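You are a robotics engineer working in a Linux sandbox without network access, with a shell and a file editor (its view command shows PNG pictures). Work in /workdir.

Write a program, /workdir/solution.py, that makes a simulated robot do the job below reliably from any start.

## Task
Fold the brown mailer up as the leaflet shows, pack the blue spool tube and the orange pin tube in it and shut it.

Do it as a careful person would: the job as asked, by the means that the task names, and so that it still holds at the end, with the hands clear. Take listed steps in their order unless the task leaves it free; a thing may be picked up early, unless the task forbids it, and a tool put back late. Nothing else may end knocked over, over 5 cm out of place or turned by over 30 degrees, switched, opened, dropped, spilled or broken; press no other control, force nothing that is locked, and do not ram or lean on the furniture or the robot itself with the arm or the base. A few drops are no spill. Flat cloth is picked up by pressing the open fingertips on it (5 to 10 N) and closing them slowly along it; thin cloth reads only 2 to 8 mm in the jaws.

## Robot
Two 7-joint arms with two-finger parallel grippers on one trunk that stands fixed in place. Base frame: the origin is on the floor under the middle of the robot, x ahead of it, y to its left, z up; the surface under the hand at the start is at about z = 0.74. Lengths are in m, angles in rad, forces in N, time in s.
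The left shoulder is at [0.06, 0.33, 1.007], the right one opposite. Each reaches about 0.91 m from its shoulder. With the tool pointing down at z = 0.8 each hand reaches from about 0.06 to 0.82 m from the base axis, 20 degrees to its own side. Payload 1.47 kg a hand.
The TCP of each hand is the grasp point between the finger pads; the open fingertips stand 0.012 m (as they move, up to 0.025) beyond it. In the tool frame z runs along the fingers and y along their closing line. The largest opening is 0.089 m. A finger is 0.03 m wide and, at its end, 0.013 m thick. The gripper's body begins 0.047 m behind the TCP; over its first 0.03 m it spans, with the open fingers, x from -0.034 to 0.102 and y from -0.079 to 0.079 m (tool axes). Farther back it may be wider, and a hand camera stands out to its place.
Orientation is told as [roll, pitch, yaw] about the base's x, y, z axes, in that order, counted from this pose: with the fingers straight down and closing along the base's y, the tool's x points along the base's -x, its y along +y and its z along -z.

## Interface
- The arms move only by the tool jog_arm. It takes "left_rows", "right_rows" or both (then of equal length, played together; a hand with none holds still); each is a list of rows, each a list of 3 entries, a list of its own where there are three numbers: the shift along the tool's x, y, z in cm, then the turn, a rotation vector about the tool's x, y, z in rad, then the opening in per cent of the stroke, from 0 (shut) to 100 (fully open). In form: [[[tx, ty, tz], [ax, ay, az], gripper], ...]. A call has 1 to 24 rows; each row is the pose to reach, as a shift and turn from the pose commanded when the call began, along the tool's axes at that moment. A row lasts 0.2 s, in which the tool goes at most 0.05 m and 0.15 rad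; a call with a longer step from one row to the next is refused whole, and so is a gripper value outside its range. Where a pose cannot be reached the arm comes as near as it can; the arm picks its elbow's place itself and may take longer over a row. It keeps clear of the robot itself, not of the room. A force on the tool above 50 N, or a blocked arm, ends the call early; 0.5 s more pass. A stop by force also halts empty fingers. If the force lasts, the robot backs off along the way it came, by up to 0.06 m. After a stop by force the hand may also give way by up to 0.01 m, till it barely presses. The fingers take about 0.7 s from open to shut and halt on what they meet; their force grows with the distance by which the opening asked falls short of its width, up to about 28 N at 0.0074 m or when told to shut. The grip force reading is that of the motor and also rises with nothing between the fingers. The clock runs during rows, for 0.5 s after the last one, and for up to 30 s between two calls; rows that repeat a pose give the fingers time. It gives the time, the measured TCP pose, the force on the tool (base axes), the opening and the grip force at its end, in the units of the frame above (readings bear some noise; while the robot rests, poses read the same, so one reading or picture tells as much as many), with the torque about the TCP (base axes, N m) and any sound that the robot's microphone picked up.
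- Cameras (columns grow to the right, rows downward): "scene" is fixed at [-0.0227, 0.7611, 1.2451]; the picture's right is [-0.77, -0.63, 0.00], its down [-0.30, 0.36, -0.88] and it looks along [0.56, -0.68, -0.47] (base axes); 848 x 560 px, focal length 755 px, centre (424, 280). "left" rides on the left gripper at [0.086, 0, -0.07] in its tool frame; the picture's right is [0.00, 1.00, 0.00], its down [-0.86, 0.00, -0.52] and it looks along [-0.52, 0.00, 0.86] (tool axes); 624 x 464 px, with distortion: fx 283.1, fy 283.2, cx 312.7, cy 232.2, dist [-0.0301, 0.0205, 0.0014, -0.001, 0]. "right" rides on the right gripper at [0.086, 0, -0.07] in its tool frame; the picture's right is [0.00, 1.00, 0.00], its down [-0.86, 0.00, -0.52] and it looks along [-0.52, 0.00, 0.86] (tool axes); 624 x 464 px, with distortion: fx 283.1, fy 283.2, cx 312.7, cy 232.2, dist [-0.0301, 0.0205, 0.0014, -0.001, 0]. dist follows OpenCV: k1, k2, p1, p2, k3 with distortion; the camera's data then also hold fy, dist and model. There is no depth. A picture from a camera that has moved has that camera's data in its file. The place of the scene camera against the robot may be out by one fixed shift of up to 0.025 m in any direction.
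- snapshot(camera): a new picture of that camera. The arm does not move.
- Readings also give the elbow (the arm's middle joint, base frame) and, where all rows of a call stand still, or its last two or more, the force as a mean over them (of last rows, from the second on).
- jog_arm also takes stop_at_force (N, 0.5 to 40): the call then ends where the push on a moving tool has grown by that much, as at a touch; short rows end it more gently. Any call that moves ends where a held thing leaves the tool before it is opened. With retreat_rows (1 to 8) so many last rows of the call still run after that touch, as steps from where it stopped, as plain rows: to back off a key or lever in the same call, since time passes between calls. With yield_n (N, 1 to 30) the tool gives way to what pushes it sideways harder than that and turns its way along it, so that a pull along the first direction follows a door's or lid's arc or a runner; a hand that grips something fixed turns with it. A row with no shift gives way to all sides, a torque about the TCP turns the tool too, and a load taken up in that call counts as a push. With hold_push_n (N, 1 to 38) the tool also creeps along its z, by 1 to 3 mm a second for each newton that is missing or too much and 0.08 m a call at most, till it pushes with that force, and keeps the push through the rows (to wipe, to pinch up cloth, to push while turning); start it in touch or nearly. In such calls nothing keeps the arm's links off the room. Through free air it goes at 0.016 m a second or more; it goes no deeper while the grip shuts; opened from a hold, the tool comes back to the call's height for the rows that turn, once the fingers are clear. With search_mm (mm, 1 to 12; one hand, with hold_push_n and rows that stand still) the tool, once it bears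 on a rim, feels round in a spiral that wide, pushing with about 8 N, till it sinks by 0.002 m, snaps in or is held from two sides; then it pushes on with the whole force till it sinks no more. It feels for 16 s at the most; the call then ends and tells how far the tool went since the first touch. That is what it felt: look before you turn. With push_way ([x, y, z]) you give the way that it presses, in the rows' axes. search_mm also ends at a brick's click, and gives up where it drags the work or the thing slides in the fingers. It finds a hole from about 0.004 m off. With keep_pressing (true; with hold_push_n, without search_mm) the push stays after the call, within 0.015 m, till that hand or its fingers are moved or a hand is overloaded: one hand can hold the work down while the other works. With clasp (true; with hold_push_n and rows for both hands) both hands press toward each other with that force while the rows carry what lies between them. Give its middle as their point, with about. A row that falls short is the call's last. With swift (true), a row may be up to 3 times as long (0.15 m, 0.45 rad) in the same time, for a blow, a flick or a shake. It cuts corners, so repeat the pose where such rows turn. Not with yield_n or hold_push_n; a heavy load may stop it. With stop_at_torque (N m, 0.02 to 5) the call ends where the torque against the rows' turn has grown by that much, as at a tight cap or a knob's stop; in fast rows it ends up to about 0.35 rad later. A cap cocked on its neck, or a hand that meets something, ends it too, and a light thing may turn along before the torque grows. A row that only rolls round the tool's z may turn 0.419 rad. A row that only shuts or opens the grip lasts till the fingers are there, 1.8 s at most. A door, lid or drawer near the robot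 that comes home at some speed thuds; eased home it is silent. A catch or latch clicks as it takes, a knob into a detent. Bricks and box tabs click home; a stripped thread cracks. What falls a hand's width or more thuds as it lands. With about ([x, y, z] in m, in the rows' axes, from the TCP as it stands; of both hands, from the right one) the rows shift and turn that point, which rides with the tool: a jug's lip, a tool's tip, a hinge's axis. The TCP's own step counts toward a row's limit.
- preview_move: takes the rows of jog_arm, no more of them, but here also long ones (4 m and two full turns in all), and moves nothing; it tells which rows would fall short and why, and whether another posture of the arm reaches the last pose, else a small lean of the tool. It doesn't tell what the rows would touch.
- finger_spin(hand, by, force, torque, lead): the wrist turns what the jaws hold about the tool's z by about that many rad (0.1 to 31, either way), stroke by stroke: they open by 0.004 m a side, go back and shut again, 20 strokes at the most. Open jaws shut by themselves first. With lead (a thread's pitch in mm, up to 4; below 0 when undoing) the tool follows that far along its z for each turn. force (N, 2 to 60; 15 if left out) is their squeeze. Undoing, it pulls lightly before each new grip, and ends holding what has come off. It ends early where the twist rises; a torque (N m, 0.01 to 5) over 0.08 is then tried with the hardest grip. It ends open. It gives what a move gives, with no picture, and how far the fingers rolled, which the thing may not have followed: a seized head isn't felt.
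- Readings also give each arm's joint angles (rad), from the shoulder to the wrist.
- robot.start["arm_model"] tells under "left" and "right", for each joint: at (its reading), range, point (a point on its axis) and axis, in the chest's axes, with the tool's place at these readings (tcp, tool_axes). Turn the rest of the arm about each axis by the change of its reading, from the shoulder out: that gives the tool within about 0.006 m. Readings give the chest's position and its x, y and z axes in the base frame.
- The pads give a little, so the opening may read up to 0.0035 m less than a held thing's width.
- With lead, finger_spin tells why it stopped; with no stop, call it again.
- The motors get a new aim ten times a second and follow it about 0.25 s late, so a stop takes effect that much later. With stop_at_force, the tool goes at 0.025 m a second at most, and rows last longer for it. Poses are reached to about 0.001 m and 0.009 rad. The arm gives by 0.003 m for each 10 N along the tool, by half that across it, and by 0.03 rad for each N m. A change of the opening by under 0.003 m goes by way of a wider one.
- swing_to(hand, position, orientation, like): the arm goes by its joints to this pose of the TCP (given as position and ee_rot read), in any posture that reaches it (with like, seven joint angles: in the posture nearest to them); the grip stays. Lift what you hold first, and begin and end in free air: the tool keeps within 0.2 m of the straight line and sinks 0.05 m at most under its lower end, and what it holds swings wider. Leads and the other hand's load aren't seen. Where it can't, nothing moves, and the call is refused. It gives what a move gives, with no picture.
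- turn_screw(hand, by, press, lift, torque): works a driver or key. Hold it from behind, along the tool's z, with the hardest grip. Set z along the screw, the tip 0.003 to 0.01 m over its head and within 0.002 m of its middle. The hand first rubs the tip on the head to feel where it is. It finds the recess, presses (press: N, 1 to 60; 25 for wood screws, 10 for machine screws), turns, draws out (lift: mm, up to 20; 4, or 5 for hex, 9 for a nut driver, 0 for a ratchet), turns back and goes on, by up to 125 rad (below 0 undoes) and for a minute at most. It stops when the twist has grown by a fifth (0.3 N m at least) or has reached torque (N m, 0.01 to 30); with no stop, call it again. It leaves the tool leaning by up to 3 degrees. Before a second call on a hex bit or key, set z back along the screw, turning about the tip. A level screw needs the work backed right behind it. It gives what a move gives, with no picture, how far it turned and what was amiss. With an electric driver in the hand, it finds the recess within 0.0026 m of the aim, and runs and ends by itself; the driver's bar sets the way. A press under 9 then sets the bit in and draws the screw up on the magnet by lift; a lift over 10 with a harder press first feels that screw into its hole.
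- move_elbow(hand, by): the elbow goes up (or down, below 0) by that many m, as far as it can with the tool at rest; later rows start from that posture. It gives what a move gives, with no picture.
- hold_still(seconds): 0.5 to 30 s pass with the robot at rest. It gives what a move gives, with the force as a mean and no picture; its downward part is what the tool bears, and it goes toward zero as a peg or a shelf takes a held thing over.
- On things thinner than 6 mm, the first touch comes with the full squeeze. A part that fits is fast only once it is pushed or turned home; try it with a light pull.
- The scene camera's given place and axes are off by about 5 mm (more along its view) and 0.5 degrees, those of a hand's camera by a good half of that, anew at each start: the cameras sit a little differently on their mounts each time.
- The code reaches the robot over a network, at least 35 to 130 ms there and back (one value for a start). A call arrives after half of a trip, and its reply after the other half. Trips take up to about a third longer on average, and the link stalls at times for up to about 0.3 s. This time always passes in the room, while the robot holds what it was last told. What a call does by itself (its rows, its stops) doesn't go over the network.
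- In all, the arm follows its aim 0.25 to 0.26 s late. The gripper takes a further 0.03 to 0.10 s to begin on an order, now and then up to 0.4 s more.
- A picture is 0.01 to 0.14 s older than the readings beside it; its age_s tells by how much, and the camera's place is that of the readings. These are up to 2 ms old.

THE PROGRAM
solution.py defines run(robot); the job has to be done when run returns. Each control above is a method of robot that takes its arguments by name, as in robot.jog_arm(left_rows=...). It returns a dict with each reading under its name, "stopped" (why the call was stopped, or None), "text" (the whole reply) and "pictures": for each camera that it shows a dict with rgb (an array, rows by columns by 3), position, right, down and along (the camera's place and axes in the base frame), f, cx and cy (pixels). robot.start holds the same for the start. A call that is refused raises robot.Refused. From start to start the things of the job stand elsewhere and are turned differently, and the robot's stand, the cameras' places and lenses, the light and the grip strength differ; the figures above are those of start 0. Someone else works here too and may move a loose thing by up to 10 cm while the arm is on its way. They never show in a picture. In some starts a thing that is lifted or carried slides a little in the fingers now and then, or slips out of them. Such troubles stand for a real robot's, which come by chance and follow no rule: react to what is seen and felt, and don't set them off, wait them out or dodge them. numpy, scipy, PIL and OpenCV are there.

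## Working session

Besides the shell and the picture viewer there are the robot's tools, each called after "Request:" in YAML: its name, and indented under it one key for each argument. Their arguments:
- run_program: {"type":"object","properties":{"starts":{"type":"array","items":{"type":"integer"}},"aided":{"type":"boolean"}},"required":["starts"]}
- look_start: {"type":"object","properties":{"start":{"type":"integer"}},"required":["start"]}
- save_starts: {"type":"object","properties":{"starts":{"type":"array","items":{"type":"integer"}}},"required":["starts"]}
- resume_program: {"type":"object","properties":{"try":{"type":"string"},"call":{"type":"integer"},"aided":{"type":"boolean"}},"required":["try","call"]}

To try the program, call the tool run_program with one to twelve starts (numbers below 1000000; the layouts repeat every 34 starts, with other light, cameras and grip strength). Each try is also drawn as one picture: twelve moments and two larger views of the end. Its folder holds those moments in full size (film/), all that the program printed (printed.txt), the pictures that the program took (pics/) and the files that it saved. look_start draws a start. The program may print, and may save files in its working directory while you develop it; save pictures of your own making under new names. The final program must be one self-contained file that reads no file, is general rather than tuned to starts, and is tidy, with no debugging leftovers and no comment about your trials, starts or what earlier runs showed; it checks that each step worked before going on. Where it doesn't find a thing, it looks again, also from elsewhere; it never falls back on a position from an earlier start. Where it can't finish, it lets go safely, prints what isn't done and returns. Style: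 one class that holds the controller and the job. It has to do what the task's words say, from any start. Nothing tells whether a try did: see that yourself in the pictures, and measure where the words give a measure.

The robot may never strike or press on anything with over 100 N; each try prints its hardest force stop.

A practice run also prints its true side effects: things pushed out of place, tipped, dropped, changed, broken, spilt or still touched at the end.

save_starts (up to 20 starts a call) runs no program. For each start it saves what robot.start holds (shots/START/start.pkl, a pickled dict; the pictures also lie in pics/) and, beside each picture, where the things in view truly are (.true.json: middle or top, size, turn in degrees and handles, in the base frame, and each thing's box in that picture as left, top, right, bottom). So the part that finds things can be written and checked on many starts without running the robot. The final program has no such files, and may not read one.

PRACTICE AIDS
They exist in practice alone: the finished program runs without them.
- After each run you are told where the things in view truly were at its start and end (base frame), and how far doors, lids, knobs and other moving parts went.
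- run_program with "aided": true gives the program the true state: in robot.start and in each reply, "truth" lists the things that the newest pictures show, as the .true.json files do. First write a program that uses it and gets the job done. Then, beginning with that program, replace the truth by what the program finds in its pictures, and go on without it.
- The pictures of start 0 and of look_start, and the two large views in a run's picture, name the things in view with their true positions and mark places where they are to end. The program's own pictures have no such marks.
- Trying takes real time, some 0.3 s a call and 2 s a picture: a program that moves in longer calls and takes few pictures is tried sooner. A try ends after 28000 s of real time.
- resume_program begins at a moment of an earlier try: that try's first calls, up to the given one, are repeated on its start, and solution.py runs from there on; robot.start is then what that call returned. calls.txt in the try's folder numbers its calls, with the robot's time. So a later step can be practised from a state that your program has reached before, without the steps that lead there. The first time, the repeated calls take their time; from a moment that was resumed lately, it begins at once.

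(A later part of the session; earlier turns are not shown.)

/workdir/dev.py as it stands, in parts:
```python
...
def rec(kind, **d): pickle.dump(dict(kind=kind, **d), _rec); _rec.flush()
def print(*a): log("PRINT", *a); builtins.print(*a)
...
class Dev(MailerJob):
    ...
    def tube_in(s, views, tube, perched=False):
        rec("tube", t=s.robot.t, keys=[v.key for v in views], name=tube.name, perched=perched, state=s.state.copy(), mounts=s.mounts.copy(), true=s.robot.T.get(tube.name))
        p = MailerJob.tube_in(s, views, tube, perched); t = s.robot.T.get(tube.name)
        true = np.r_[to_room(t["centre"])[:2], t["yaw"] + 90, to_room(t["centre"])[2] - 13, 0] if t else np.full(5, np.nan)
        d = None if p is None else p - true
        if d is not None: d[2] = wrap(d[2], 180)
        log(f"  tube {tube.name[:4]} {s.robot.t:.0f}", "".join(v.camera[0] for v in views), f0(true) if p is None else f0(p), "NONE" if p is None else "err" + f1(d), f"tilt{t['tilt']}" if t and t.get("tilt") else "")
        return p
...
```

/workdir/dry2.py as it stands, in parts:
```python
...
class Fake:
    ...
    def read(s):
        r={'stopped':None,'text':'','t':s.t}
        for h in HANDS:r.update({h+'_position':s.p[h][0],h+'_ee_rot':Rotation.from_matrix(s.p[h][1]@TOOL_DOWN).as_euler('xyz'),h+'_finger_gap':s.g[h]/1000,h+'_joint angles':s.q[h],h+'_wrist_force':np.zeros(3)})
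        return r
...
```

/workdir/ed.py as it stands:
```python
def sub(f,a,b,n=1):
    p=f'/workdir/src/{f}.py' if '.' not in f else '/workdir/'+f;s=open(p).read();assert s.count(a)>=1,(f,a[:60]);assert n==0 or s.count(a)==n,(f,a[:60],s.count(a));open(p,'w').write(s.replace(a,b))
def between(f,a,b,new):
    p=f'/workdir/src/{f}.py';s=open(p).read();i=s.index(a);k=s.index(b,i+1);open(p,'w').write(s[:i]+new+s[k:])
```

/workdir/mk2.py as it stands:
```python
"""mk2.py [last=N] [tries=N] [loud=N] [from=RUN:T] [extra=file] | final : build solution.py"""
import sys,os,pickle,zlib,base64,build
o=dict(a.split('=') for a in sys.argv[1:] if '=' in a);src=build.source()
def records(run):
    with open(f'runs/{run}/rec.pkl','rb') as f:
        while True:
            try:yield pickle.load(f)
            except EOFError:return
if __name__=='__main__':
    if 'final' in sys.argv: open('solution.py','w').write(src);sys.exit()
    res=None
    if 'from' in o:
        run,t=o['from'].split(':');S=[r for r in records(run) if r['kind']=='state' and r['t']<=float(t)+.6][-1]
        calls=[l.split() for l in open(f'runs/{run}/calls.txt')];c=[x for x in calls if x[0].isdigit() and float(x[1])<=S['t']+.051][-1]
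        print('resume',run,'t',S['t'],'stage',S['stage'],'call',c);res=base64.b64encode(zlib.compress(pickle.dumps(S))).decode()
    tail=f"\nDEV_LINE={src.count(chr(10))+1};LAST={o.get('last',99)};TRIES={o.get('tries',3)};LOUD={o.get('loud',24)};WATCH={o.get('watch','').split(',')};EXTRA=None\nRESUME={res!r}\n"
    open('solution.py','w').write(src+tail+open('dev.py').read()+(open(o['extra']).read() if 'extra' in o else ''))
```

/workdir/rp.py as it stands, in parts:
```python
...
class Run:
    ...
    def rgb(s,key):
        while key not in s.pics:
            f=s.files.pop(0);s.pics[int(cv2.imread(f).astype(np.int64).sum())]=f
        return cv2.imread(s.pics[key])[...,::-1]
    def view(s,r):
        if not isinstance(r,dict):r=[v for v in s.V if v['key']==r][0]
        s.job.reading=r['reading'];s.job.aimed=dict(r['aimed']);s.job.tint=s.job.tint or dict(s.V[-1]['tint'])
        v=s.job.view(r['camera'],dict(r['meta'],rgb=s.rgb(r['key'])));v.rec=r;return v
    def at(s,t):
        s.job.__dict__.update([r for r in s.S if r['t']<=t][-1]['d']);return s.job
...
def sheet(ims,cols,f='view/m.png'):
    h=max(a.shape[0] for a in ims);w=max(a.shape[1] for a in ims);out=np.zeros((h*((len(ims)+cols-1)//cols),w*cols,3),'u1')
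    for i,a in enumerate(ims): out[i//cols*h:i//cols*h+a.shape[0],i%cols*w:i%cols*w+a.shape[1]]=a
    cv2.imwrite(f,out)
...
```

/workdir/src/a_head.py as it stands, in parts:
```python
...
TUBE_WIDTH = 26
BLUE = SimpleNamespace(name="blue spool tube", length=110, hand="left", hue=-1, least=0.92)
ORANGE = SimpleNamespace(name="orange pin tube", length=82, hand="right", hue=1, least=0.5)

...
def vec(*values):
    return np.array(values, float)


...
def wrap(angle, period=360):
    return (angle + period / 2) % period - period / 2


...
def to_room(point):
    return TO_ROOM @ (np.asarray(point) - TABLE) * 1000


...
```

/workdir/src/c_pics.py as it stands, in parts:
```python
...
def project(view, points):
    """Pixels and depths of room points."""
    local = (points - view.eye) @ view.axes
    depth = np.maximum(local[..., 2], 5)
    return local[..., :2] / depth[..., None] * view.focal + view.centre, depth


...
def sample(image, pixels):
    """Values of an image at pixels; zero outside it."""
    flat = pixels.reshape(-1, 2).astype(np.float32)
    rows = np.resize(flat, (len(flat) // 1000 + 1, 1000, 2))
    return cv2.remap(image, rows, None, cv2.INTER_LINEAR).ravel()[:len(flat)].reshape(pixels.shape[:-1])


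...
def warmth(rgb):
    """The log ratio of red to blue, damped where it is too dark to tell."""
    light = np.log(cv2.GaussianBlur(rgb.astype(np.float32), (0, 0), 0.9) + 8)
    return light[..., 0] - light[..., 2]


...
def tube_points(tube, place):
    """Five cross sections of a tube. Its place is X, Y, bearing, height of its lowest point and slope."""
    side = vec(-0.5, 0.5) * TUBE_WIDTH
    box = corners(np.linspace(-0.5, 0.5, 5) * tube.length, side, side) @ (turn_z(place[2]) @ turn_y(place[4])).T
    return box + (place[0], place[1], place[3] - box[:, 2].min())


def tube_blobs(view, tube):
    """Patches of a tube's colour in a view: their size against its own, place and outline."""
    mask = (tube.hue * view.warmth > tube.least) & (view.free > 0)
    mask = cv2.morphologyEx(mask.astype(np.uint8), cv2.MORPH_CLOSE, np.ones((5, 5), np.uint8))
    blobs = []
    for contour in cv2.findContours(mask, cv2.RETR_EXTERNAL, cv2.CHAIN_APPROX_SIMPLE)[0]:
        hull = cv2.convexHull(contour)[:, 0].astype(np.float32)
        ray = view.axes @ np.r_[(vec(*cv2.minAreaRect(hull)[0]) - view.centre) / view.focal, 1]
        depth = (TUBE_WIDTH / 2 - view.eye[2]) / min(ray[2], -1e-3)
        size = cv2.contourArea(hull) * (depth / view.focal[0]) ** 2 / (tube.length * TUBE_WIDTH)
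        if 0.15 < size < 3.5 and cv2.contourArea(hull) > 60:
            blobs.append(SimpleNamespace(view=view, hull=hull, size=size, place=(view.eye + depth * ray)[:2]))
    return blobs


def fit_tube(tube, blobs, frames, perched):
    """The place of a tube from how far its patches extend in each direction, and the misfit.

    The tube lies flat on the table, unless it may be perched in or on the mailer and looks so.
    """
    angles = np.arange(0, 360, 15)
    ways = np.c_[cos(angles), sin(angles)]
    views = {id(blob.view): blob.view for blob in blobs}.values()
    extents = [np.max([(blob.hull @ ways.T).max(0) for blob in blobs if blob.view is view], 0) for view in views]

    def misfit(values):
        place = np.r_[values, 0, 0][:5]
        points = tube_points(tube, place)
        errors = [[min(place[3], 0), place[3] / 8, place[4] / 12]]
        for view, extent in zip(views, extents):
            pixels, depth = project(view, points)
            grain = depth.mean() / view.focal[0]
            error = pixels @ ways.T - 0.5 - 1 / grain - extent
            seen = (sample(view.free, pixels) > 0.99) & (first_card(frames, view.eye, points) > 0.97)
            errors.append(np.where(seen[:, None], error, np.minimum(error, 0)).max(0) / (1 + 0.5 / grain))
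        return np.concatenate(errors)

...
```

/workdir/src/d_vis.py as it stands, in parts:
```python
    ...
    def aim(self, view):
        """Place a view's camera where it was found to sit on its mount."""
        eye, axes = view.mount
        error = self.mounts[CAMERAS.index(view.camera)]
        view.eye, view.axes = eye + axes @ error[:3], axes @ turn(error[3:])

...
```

```bash
cd /workdir; cat > t21.py <<'E'
"""tube views: t21.py run t name [run t name ...] -> crops with blobs (green) and the fit (red)"""
exec(open('rp.py').read())
ims=[];a=sys.argv[1:]
for run,t,n in zip(a[::3],a[1::3],a[2::3]):
    R=Run(run);r=min([r for r in R.R if r['kind']=='tube' and r['name'][0]==n],key=lambda r:abs(r['t']-float(t)));j=R.at(float(t));j.mounts=r['mounts'];j.state=r['state']
    tube=BLUE if n=='b' else ORANGE;V=[R.view(k) for k in r['keys']];p=j.tube_in(V,tube,r['perched']);c3=to_room(r['true']['centre']);print(run,p,c3,r['true']['yaw']+90)
    for k,v in zip(r['keys'],V):
        if v.camera=='scene':continue
        im=R.rgb(k)[...,::-1].copy();m=v.rec['meta']
        im=cv2.undistort(im,np.array([[v.focal[0],0,v.centre[0]],[0,v.focal[1],v.centre[1]],[0,0,1]]),vec(*m.get('dist',[0]*5)));im=(255*(im/255)**.6*(.6+.4*v.free[...,None])).astype('u1')
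        (c,),(d,)=project(v,c3[None]);h=int(75*v.focal[0]/d);M=np.array([[150/h,0,150-c[0]*150/h],[0,150/h,150-c[1]*150/h]]);im=cv2.warpAffine(im,M,(300,300),flags=cv2.INTER_CUBIC)
        w=lambda P:(P@M[:,:2].T+M[:,2]).astype(np.int32)
        for b in tube_blobs(v,tube): cv2.polylines(im,[w(b.hull)],True,(0,255,0),1)
        if p is not None:cv2.polylines(im,[cv2.convexHull(w(project(v,tube_points(tube,p))[0]))],True,(0,0,255),1)
        ims.append(im)
sheet(ims,4)
E
python3 t21.py 055_start105 43 o 055_start105 45 o 055_start105 47 o 055_start107 656 b 055_start111 622 b 055_start117 714 o
```

```text
055_start105 [263.2 611.7  61.3   0.    0. ] [266. 614.  13.] 62.0
055_start105 [272.9 607.6  81.4   0.    0. ] [266. 614.  13.] 62.0
055_start105 None [266. 614.  13.] 62.0
055_start107 [-155.2  471.5  178.1    0.     0. ] [-162.  470.   13.] 179.0
055_start111 [-24.9 586.2 192.8   0.    0. ] [-24. 578.  16.] 184.0
055_start117 [-29.6 473.   -2.1  -5.2 -22.8] [-28. 471.  16.] -2.0
```

View /workdir/view/m.png

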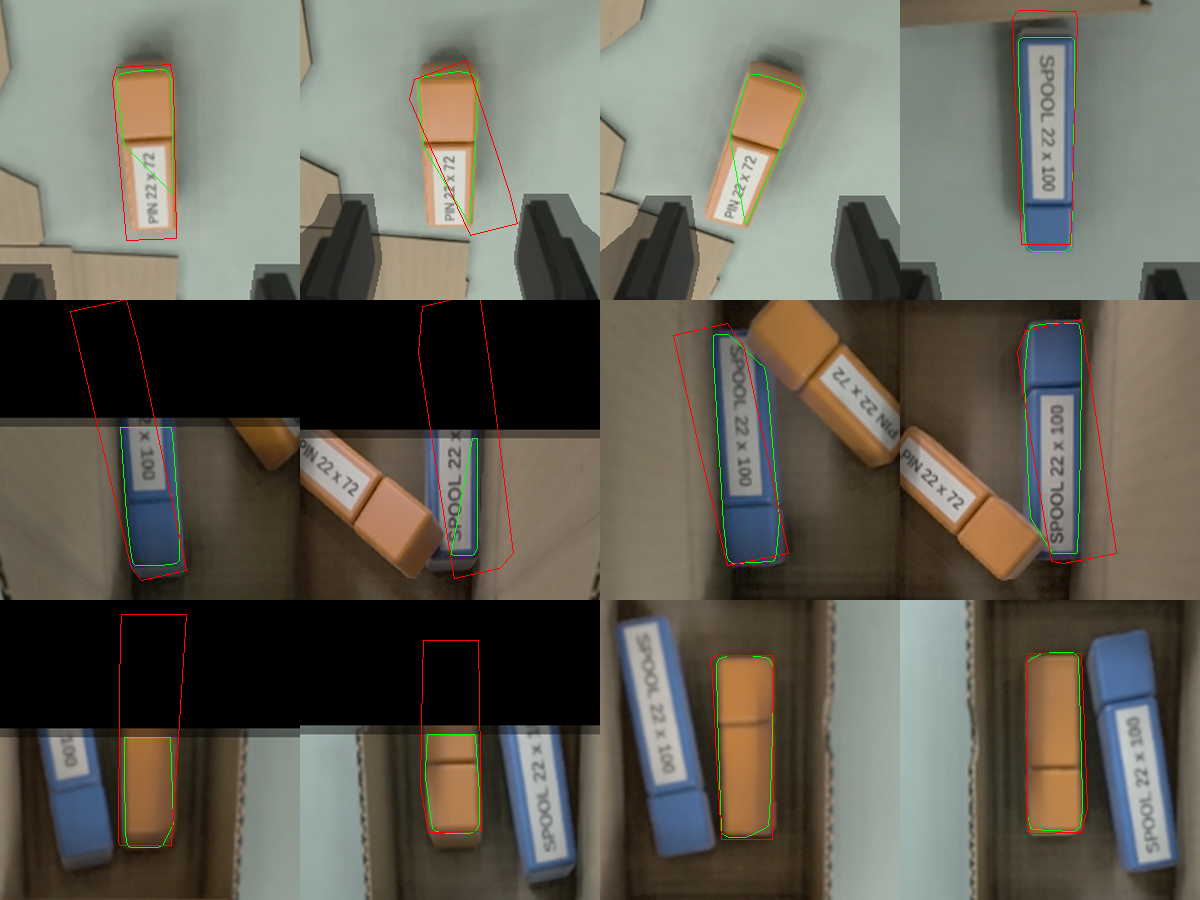

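```bash
cd /workdir; nproc; cat > t26.py <<'E'
"""offline tube-fit errors over recorded runs"""
exec(open('rp.py').read())
from multiprocessing import Pool
def one(run):
    R=Run(run);out=[];cache={}
    for r in [r for r in R.R if r['kind']=='tube' and r['true'] and (run>'055' or len(r['keys'])!=4)]:
        j=R.at(r['t']+20);j.mounts=r['mounts'];j.state=r['state'];tube=BLUE if r['name'][0]=='b' else ORANGE
        if j.sides is None:continue
        V=[cache.get(k) or cache.setdefault(k,R.view(k)) for k in r['keys']]
        for v in V:j.aim(v)
        p=j.tube_in(V,tube,r['perched']);c=to_room(r['true']['centre'])
        if p is None:out.append((run,r['t'],r['name'][0],len(V),np.full(4,99.)));continue
        m=tube_points(tube,p).mean(0);out.append((run,r['t'],r['name'][0],len(V),np.r_[m-c,wrap(p[2]-r['true']['yaw']-90,180)*(abs(p[4])<70)]))
    return out
runs=[r.split('/')[1] for r in sorted(sum((glob.glob(f'runs/{a}*') for a in sys.argv[1:]),[]))]
D=sum(Pool(4).map(one,runs,1),[])
for n in (1,3,5,6):
    E=np.array([abs(d[4]) for d in D if d[3]==n])
    if len(E):print(n,len(E),'med',np.median(E,0),'p90',np.percentile(E,90,0))
print(*[f'{d[0][:3]}/{d[0][9:]}:{d[1]:.0f}{d[2]}{d[3]}{np.round(d[4]).astype(int)}'.replace('  ',' ') for d in D if (abs(d[4])>(4.5,4.5,7,4.5)).any()])
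E
time python3 t26.py 051 055 | cut -c1-1500
cat > /tmp/e4.py <<'E'
from ed import *
sub('a_head','hue=-1, least=0.92)','hue=-1, least=(0.85, 0.85))')
sub('a_head','hue=1, least=0.5)','hue=1, least=(0.52, 0.27))')
sub('c_pics','(0, 0), 0.9) + 8)','(0, 0), 0.7) + 8)')
sub('c_pics','tube.hue * view.warmth > tube.least)','tube.hue * view.warmth > np.interp(view.light, (3.2, 4.3), tube.least))')
sub('c_pics','''        errors = [[min(place[3], 0), place[3] / 8, place[4] / 12]]
''','''        sections = points[:, 2].reshape(5, 4)
        upper = (sections > sections.mean(1, keepdims=True) - 5).ravel()
        errors = [[min(place[3], 0), place[3] / 8, place[4] / 12]]
''')
sub('c_pics','seen = (sample(view.free','seen = upper & (sample(view.free')
sub('c_pics','''    The tube lies flat on the table, unless it may be perched in or on the mailer and looks so.
''','''    The tube lies flat on the table, unless it may be perched in or on the mailer and looks so.
    Only its upper face is sure to show its colour.
''')
E
PYTHONPATH=. python3 /tmp/e4.py; python3 t26.py 051 055 | cut -c1-1500
```

```text
2
1 283 med [0.9 1.1 0.  0.3] p90 [3.  3.1 0.  1.2]
3 3 med [0.4 1.1 0.  3.5] p90 [0.9 1.5 0.  4.4]
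5 98 med [0.8 0.8 3.  0.4] p90 [1.9 3.1 3.  2.8]
6 48 med [1.3 0.8 0.  1.5] p90 [2.4 1.8 0.  5.2]
051/25:774o3[0 2 0 5] 051/27:15o6[-1 -2 0 -5] 051/27:42o1[-2 -7 0 3] 051/27:546b1[-5 -2 0 0] 051/30:18o6[2 0 0 6] 051/30:62o1[ 1 -6 0 0] 051/32:60o1[ 6 -8 0 17] 051/41:14o6[ 0 -1 0 -5] 051/47:14o6[2 0 0 5] 051/52:45o1[ 0 -5 0 0] 055/104:557b5[ 1 0 -7 0] 055/104:686b5[ 2 1 -8 0] 055/105:45o1[ 7 -6 0 19] 055/105:47o1[99 99 99 99] 055/105:61o1[ 7 -6 0 19] 055/105:75o1[ 0 -5 0 4] 055/105:641o1[ 5 -29  0  0] 055/106:21o6[1 0 0 5] 055/107:14o6[5 4 0 2] 055/107:602b1[5 4 0 4] 055/107:656b1[ 7 1 0 -1] 055/108:14o6[-2 -2 0 8] 055/108:742b5[-2 5 -3 -4] 055/108:929b5[ 5 2 -3 0] 055/108:979b5[ 5 3 -3 2] 055/111:19o6[ 7 2 0 -8] 055/111:55o1[-5 -1 0 0] 055/111:622b5[-1 8 -3 9] 055/111:675b5[-2 4 -3 -5] 055/111:767b5[-2 5 -3 -2] 055/111:767o5[ 0 3 -3 -6] 055/111:812b5[-1 5 -3 -2] 055/112:14o6[-2 1 0 -7] 055/112:639b5[ 1  0 -10  0] 055/112:685b5[ 0 0 -8 0] 055/113:21o6[ -4  0  0 -25] 055/117:21o6[ 0 2 0 -5] 055/117:46o1[ 9 -4 0 18] 055/117:50o1[ 9 -4 0 20] 055/117:63o1[ 9 -5 0 22] 055/117:604b5[ 1 3 -3 5] 055/117:636b5[-1 8 -3 12] 055/117:636o5[-6 1 -1 0]
1 283 med [1.  0.9 0.  0.3] p90 [2.8 2.3 0.  1.2]
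3 3 med [1.4 1.1 0.  0.3] p90 [3.6 2.9 0.  1.7]
5 98 med [0.8 0.5 3.  0.4] p90 [1.9 1.6 3.  1.9]
6 48 med [1.8 0.6 0.  1.1] p90 [3.3 1.7 0.  2.2]
051/31:15o6[-5 0 0 -1] 055/105:75o1[4 2 0 6] 055/105:641o1[ 2 -31  0 -2] 055/107:602b1[ 6 0 0 -1] 055/107:621b1[5 1 0 0] 055/108:690b5[-12 -6 26 -9] 055/111:19o6[-17 -8  0 -3] 055/111:622b5[-2 4 -3 5] 055/117:636o5[-5 1 -1 0]
real	3m47.740s
user	7m2.896s
sys	0m16.042s
```

```bash
cd /workdir; sed -i "s/        if v.camera=='scene':continue/        if v.camera=='scene' and len(V)!=6:continue/" t21.py; python3 t21.py 055_start105 641 o 055_start105 75 o 055_start111 19 o 055_start108 690 b;  sed -f f.sed runs/055_start105/log.txt | grep -A9 "== 6" | cut -c1-120
```

```text
055_start105 [333.3 675.5  86.8   0.    0. ] [331. 706.  13.] 89.0
055_start105 [272.6 616.   69.8   0.    0. ] [269. 614.  13.] 64.0
055_start111 [409.4 759.5  44.8   0.    0. ] [426. 768.  13.] 228.0
055_start108 [-34.5 549.8 178.7  -7.5  48.5] [-23. 556.  16.] 188.0
== 6 pack the orange pin tube t=632 real=1140
> pack r 632
  tube oran 640 r (346 616 -90 0 0) err(0.9 1.1 -0.1 -0.0 0.0) 
  tube oran 641 r (336 677 89 0 0) err(5.2 -29.0 0.3 -0.0 0.0) 
  tube oran 643 r (331 706 90 0 0) err(0.3 0.3 0.6 -0.0 0.0) 
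  tube oran 645 r (332 707 90 0 0) err(0.8 0.5 0.6 -0.0 0.0) 
  track 651 (-14.6 557.5 -6.9) err(-0.6 0.5 0.1) sh0.97 lt=99/92 li=87
  INJECT oran x=-67
   655 lay_in:1143 lF(-2 0 1) g0.1 rF(-3 0 1) g73.7 row 2 (right hand): LEFT
  SETBACK injected
```

View /workdir/view/m.png

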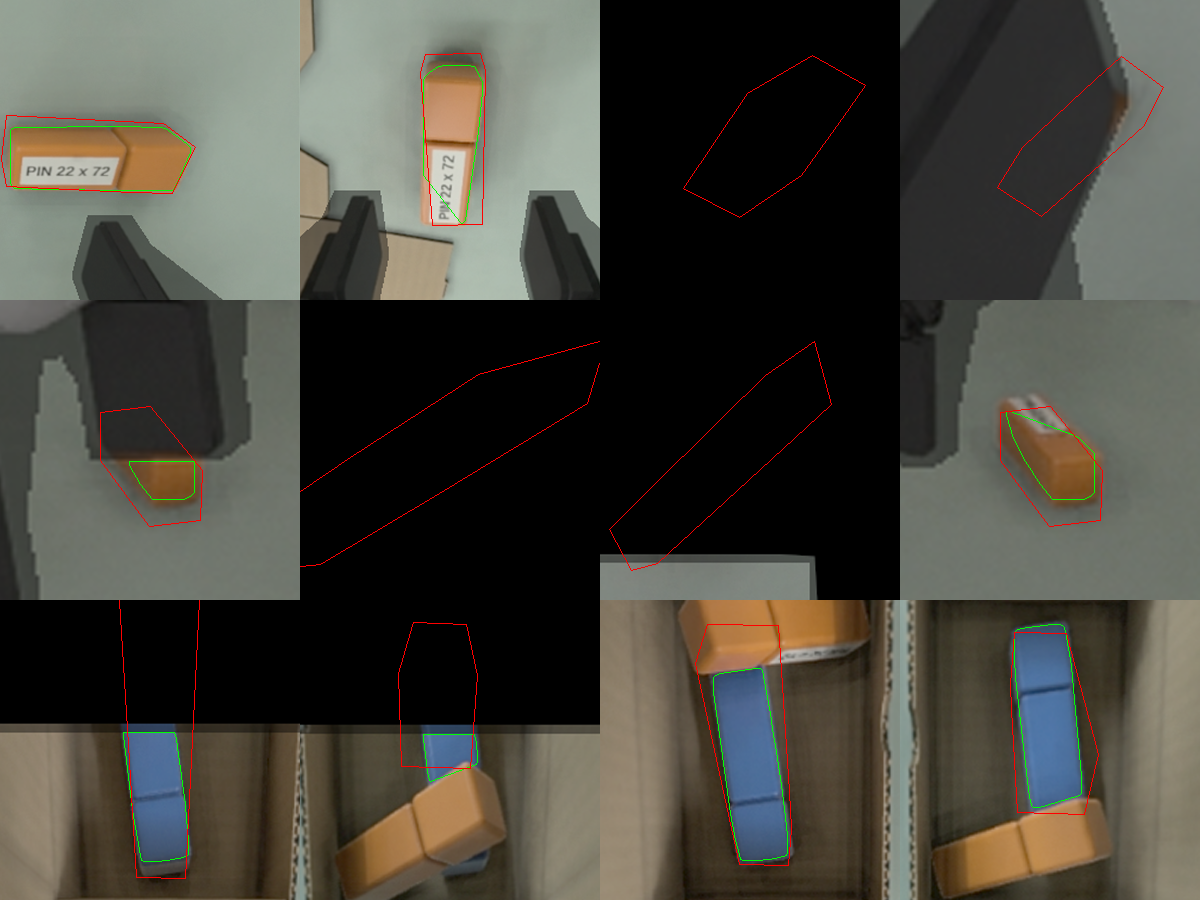

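```bash
cd /workdir; ls; wc -l src/*; cat mk2.py
```

```text
__pycache__
a.pkl
avg.npy
b.pkl
build.py
calls.py
col.pkl
core0.py
core1.py
dev.py
dry.py
dry2.py
e1.py
e2.py
e3.py
e4.py
e5.py
e6.py
e7.py
e8.py
e9.py
ed.py
f.sed
flatfit.pkl
geo.py
j.py
kin.py
lg.sh
mk.py
mk2.py
mont.py
opt.py
pics
rect.py
rp.py
runs
shots
sl.sh
solution.py
src
src_044
src_049
src_054
start0
steps.py
steps_v1.py
t1.py
t10.py
t11.py
t12.py
t13.py
t14.py
t15.py
t16.py
t17.py
t18.py
t19.py
t2.py
t20.py
t21.py
t22.py
t23.py
t24.py
t25.py
t26.py
t3.py
t4.py
t5.py
t6.py
t7.py
t8.py
t9.py
tr.py
view
vt.py
x1.py
x2.py
x3.py
x4.py
x5.py
x6.py
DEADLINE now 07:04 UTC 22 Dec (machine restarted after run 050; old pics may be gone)
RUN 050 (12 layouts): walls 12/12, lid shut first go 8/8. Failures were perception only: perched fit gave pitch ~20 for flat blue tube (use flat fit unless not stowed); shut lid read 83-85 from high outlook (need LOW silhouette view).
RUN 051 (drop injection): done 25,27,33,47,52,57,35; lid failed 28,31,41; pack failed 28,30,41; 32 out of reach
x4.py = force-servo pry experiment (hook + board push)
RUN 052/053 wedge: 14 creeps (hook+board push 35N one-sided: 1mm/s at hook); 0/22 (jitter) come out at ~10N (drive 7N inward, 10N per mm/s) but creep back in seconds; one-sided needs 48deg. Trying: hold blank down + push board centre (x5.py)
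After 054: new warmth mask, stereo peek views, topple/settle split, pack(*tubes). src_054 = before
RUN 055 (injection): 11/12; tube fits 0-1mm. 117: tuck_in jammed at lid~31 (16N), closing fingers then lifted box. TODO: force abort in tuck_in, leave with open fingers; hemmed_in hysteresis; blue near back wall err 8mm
  236 src/a_head.py
   85 src/b_model.py
  186 src/c2_ctl.py
  212 src/c_pics.py
  144 src/d_vis.py
  367 src/e_lay.py
  449 src/f_fold.py
 1679 total
"""mk2.py [last=N] [tries=N] [loud=N] [from=RUN:T] [extra=file] | final : build solution.py"""
import sys,os,pickle,zlib,base64,build
o=dict(a.split('=') for a in sys.argv[1:] if '=' in a);src=build.source()
def records(run):
    with open(f'runs/{run}/rec.pkl','rb') as f:
        while True:
            try:yield pickle.load(f)
            except EOFError:return
if __name__=='__main__':
    if 'final' in sys.argv: open('solution.py','w').write(src);sys.exit()
    res=None
    if 'from' in o:
        run,t=o['from'].split(':');S=[r for r in records(run) if r['kind']=='state' and r['t']<=float(t)+.6][-1]
        calls=[l.split() for l in open(f'runs/{run}/calls.txt')];c=[x for x in calls if x[0].isdigit() and float(x[1])<=S['t']+.051][-1]
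        print('resume',run,'t',S['t'],'stage',S['stage'],'call',c);res=base64.b64encode(zlib.compress(pickle.dumps(S))).decode()
    tail=f"\nDEV_LINE={src.count(chr(10))+1};LAST={o.get('last',99)};TRIES={o.get('tries',3)};LOUD={o.get('loud',24)};WATCH={o.get('watch','').split(',')};EXTRA=None\nRESUME={res!r}\n"
    open('solution.py','w').write(src+tail+open('dev.py').read()+(open(o['extra']).read() if 'extra' in o else ''))
```

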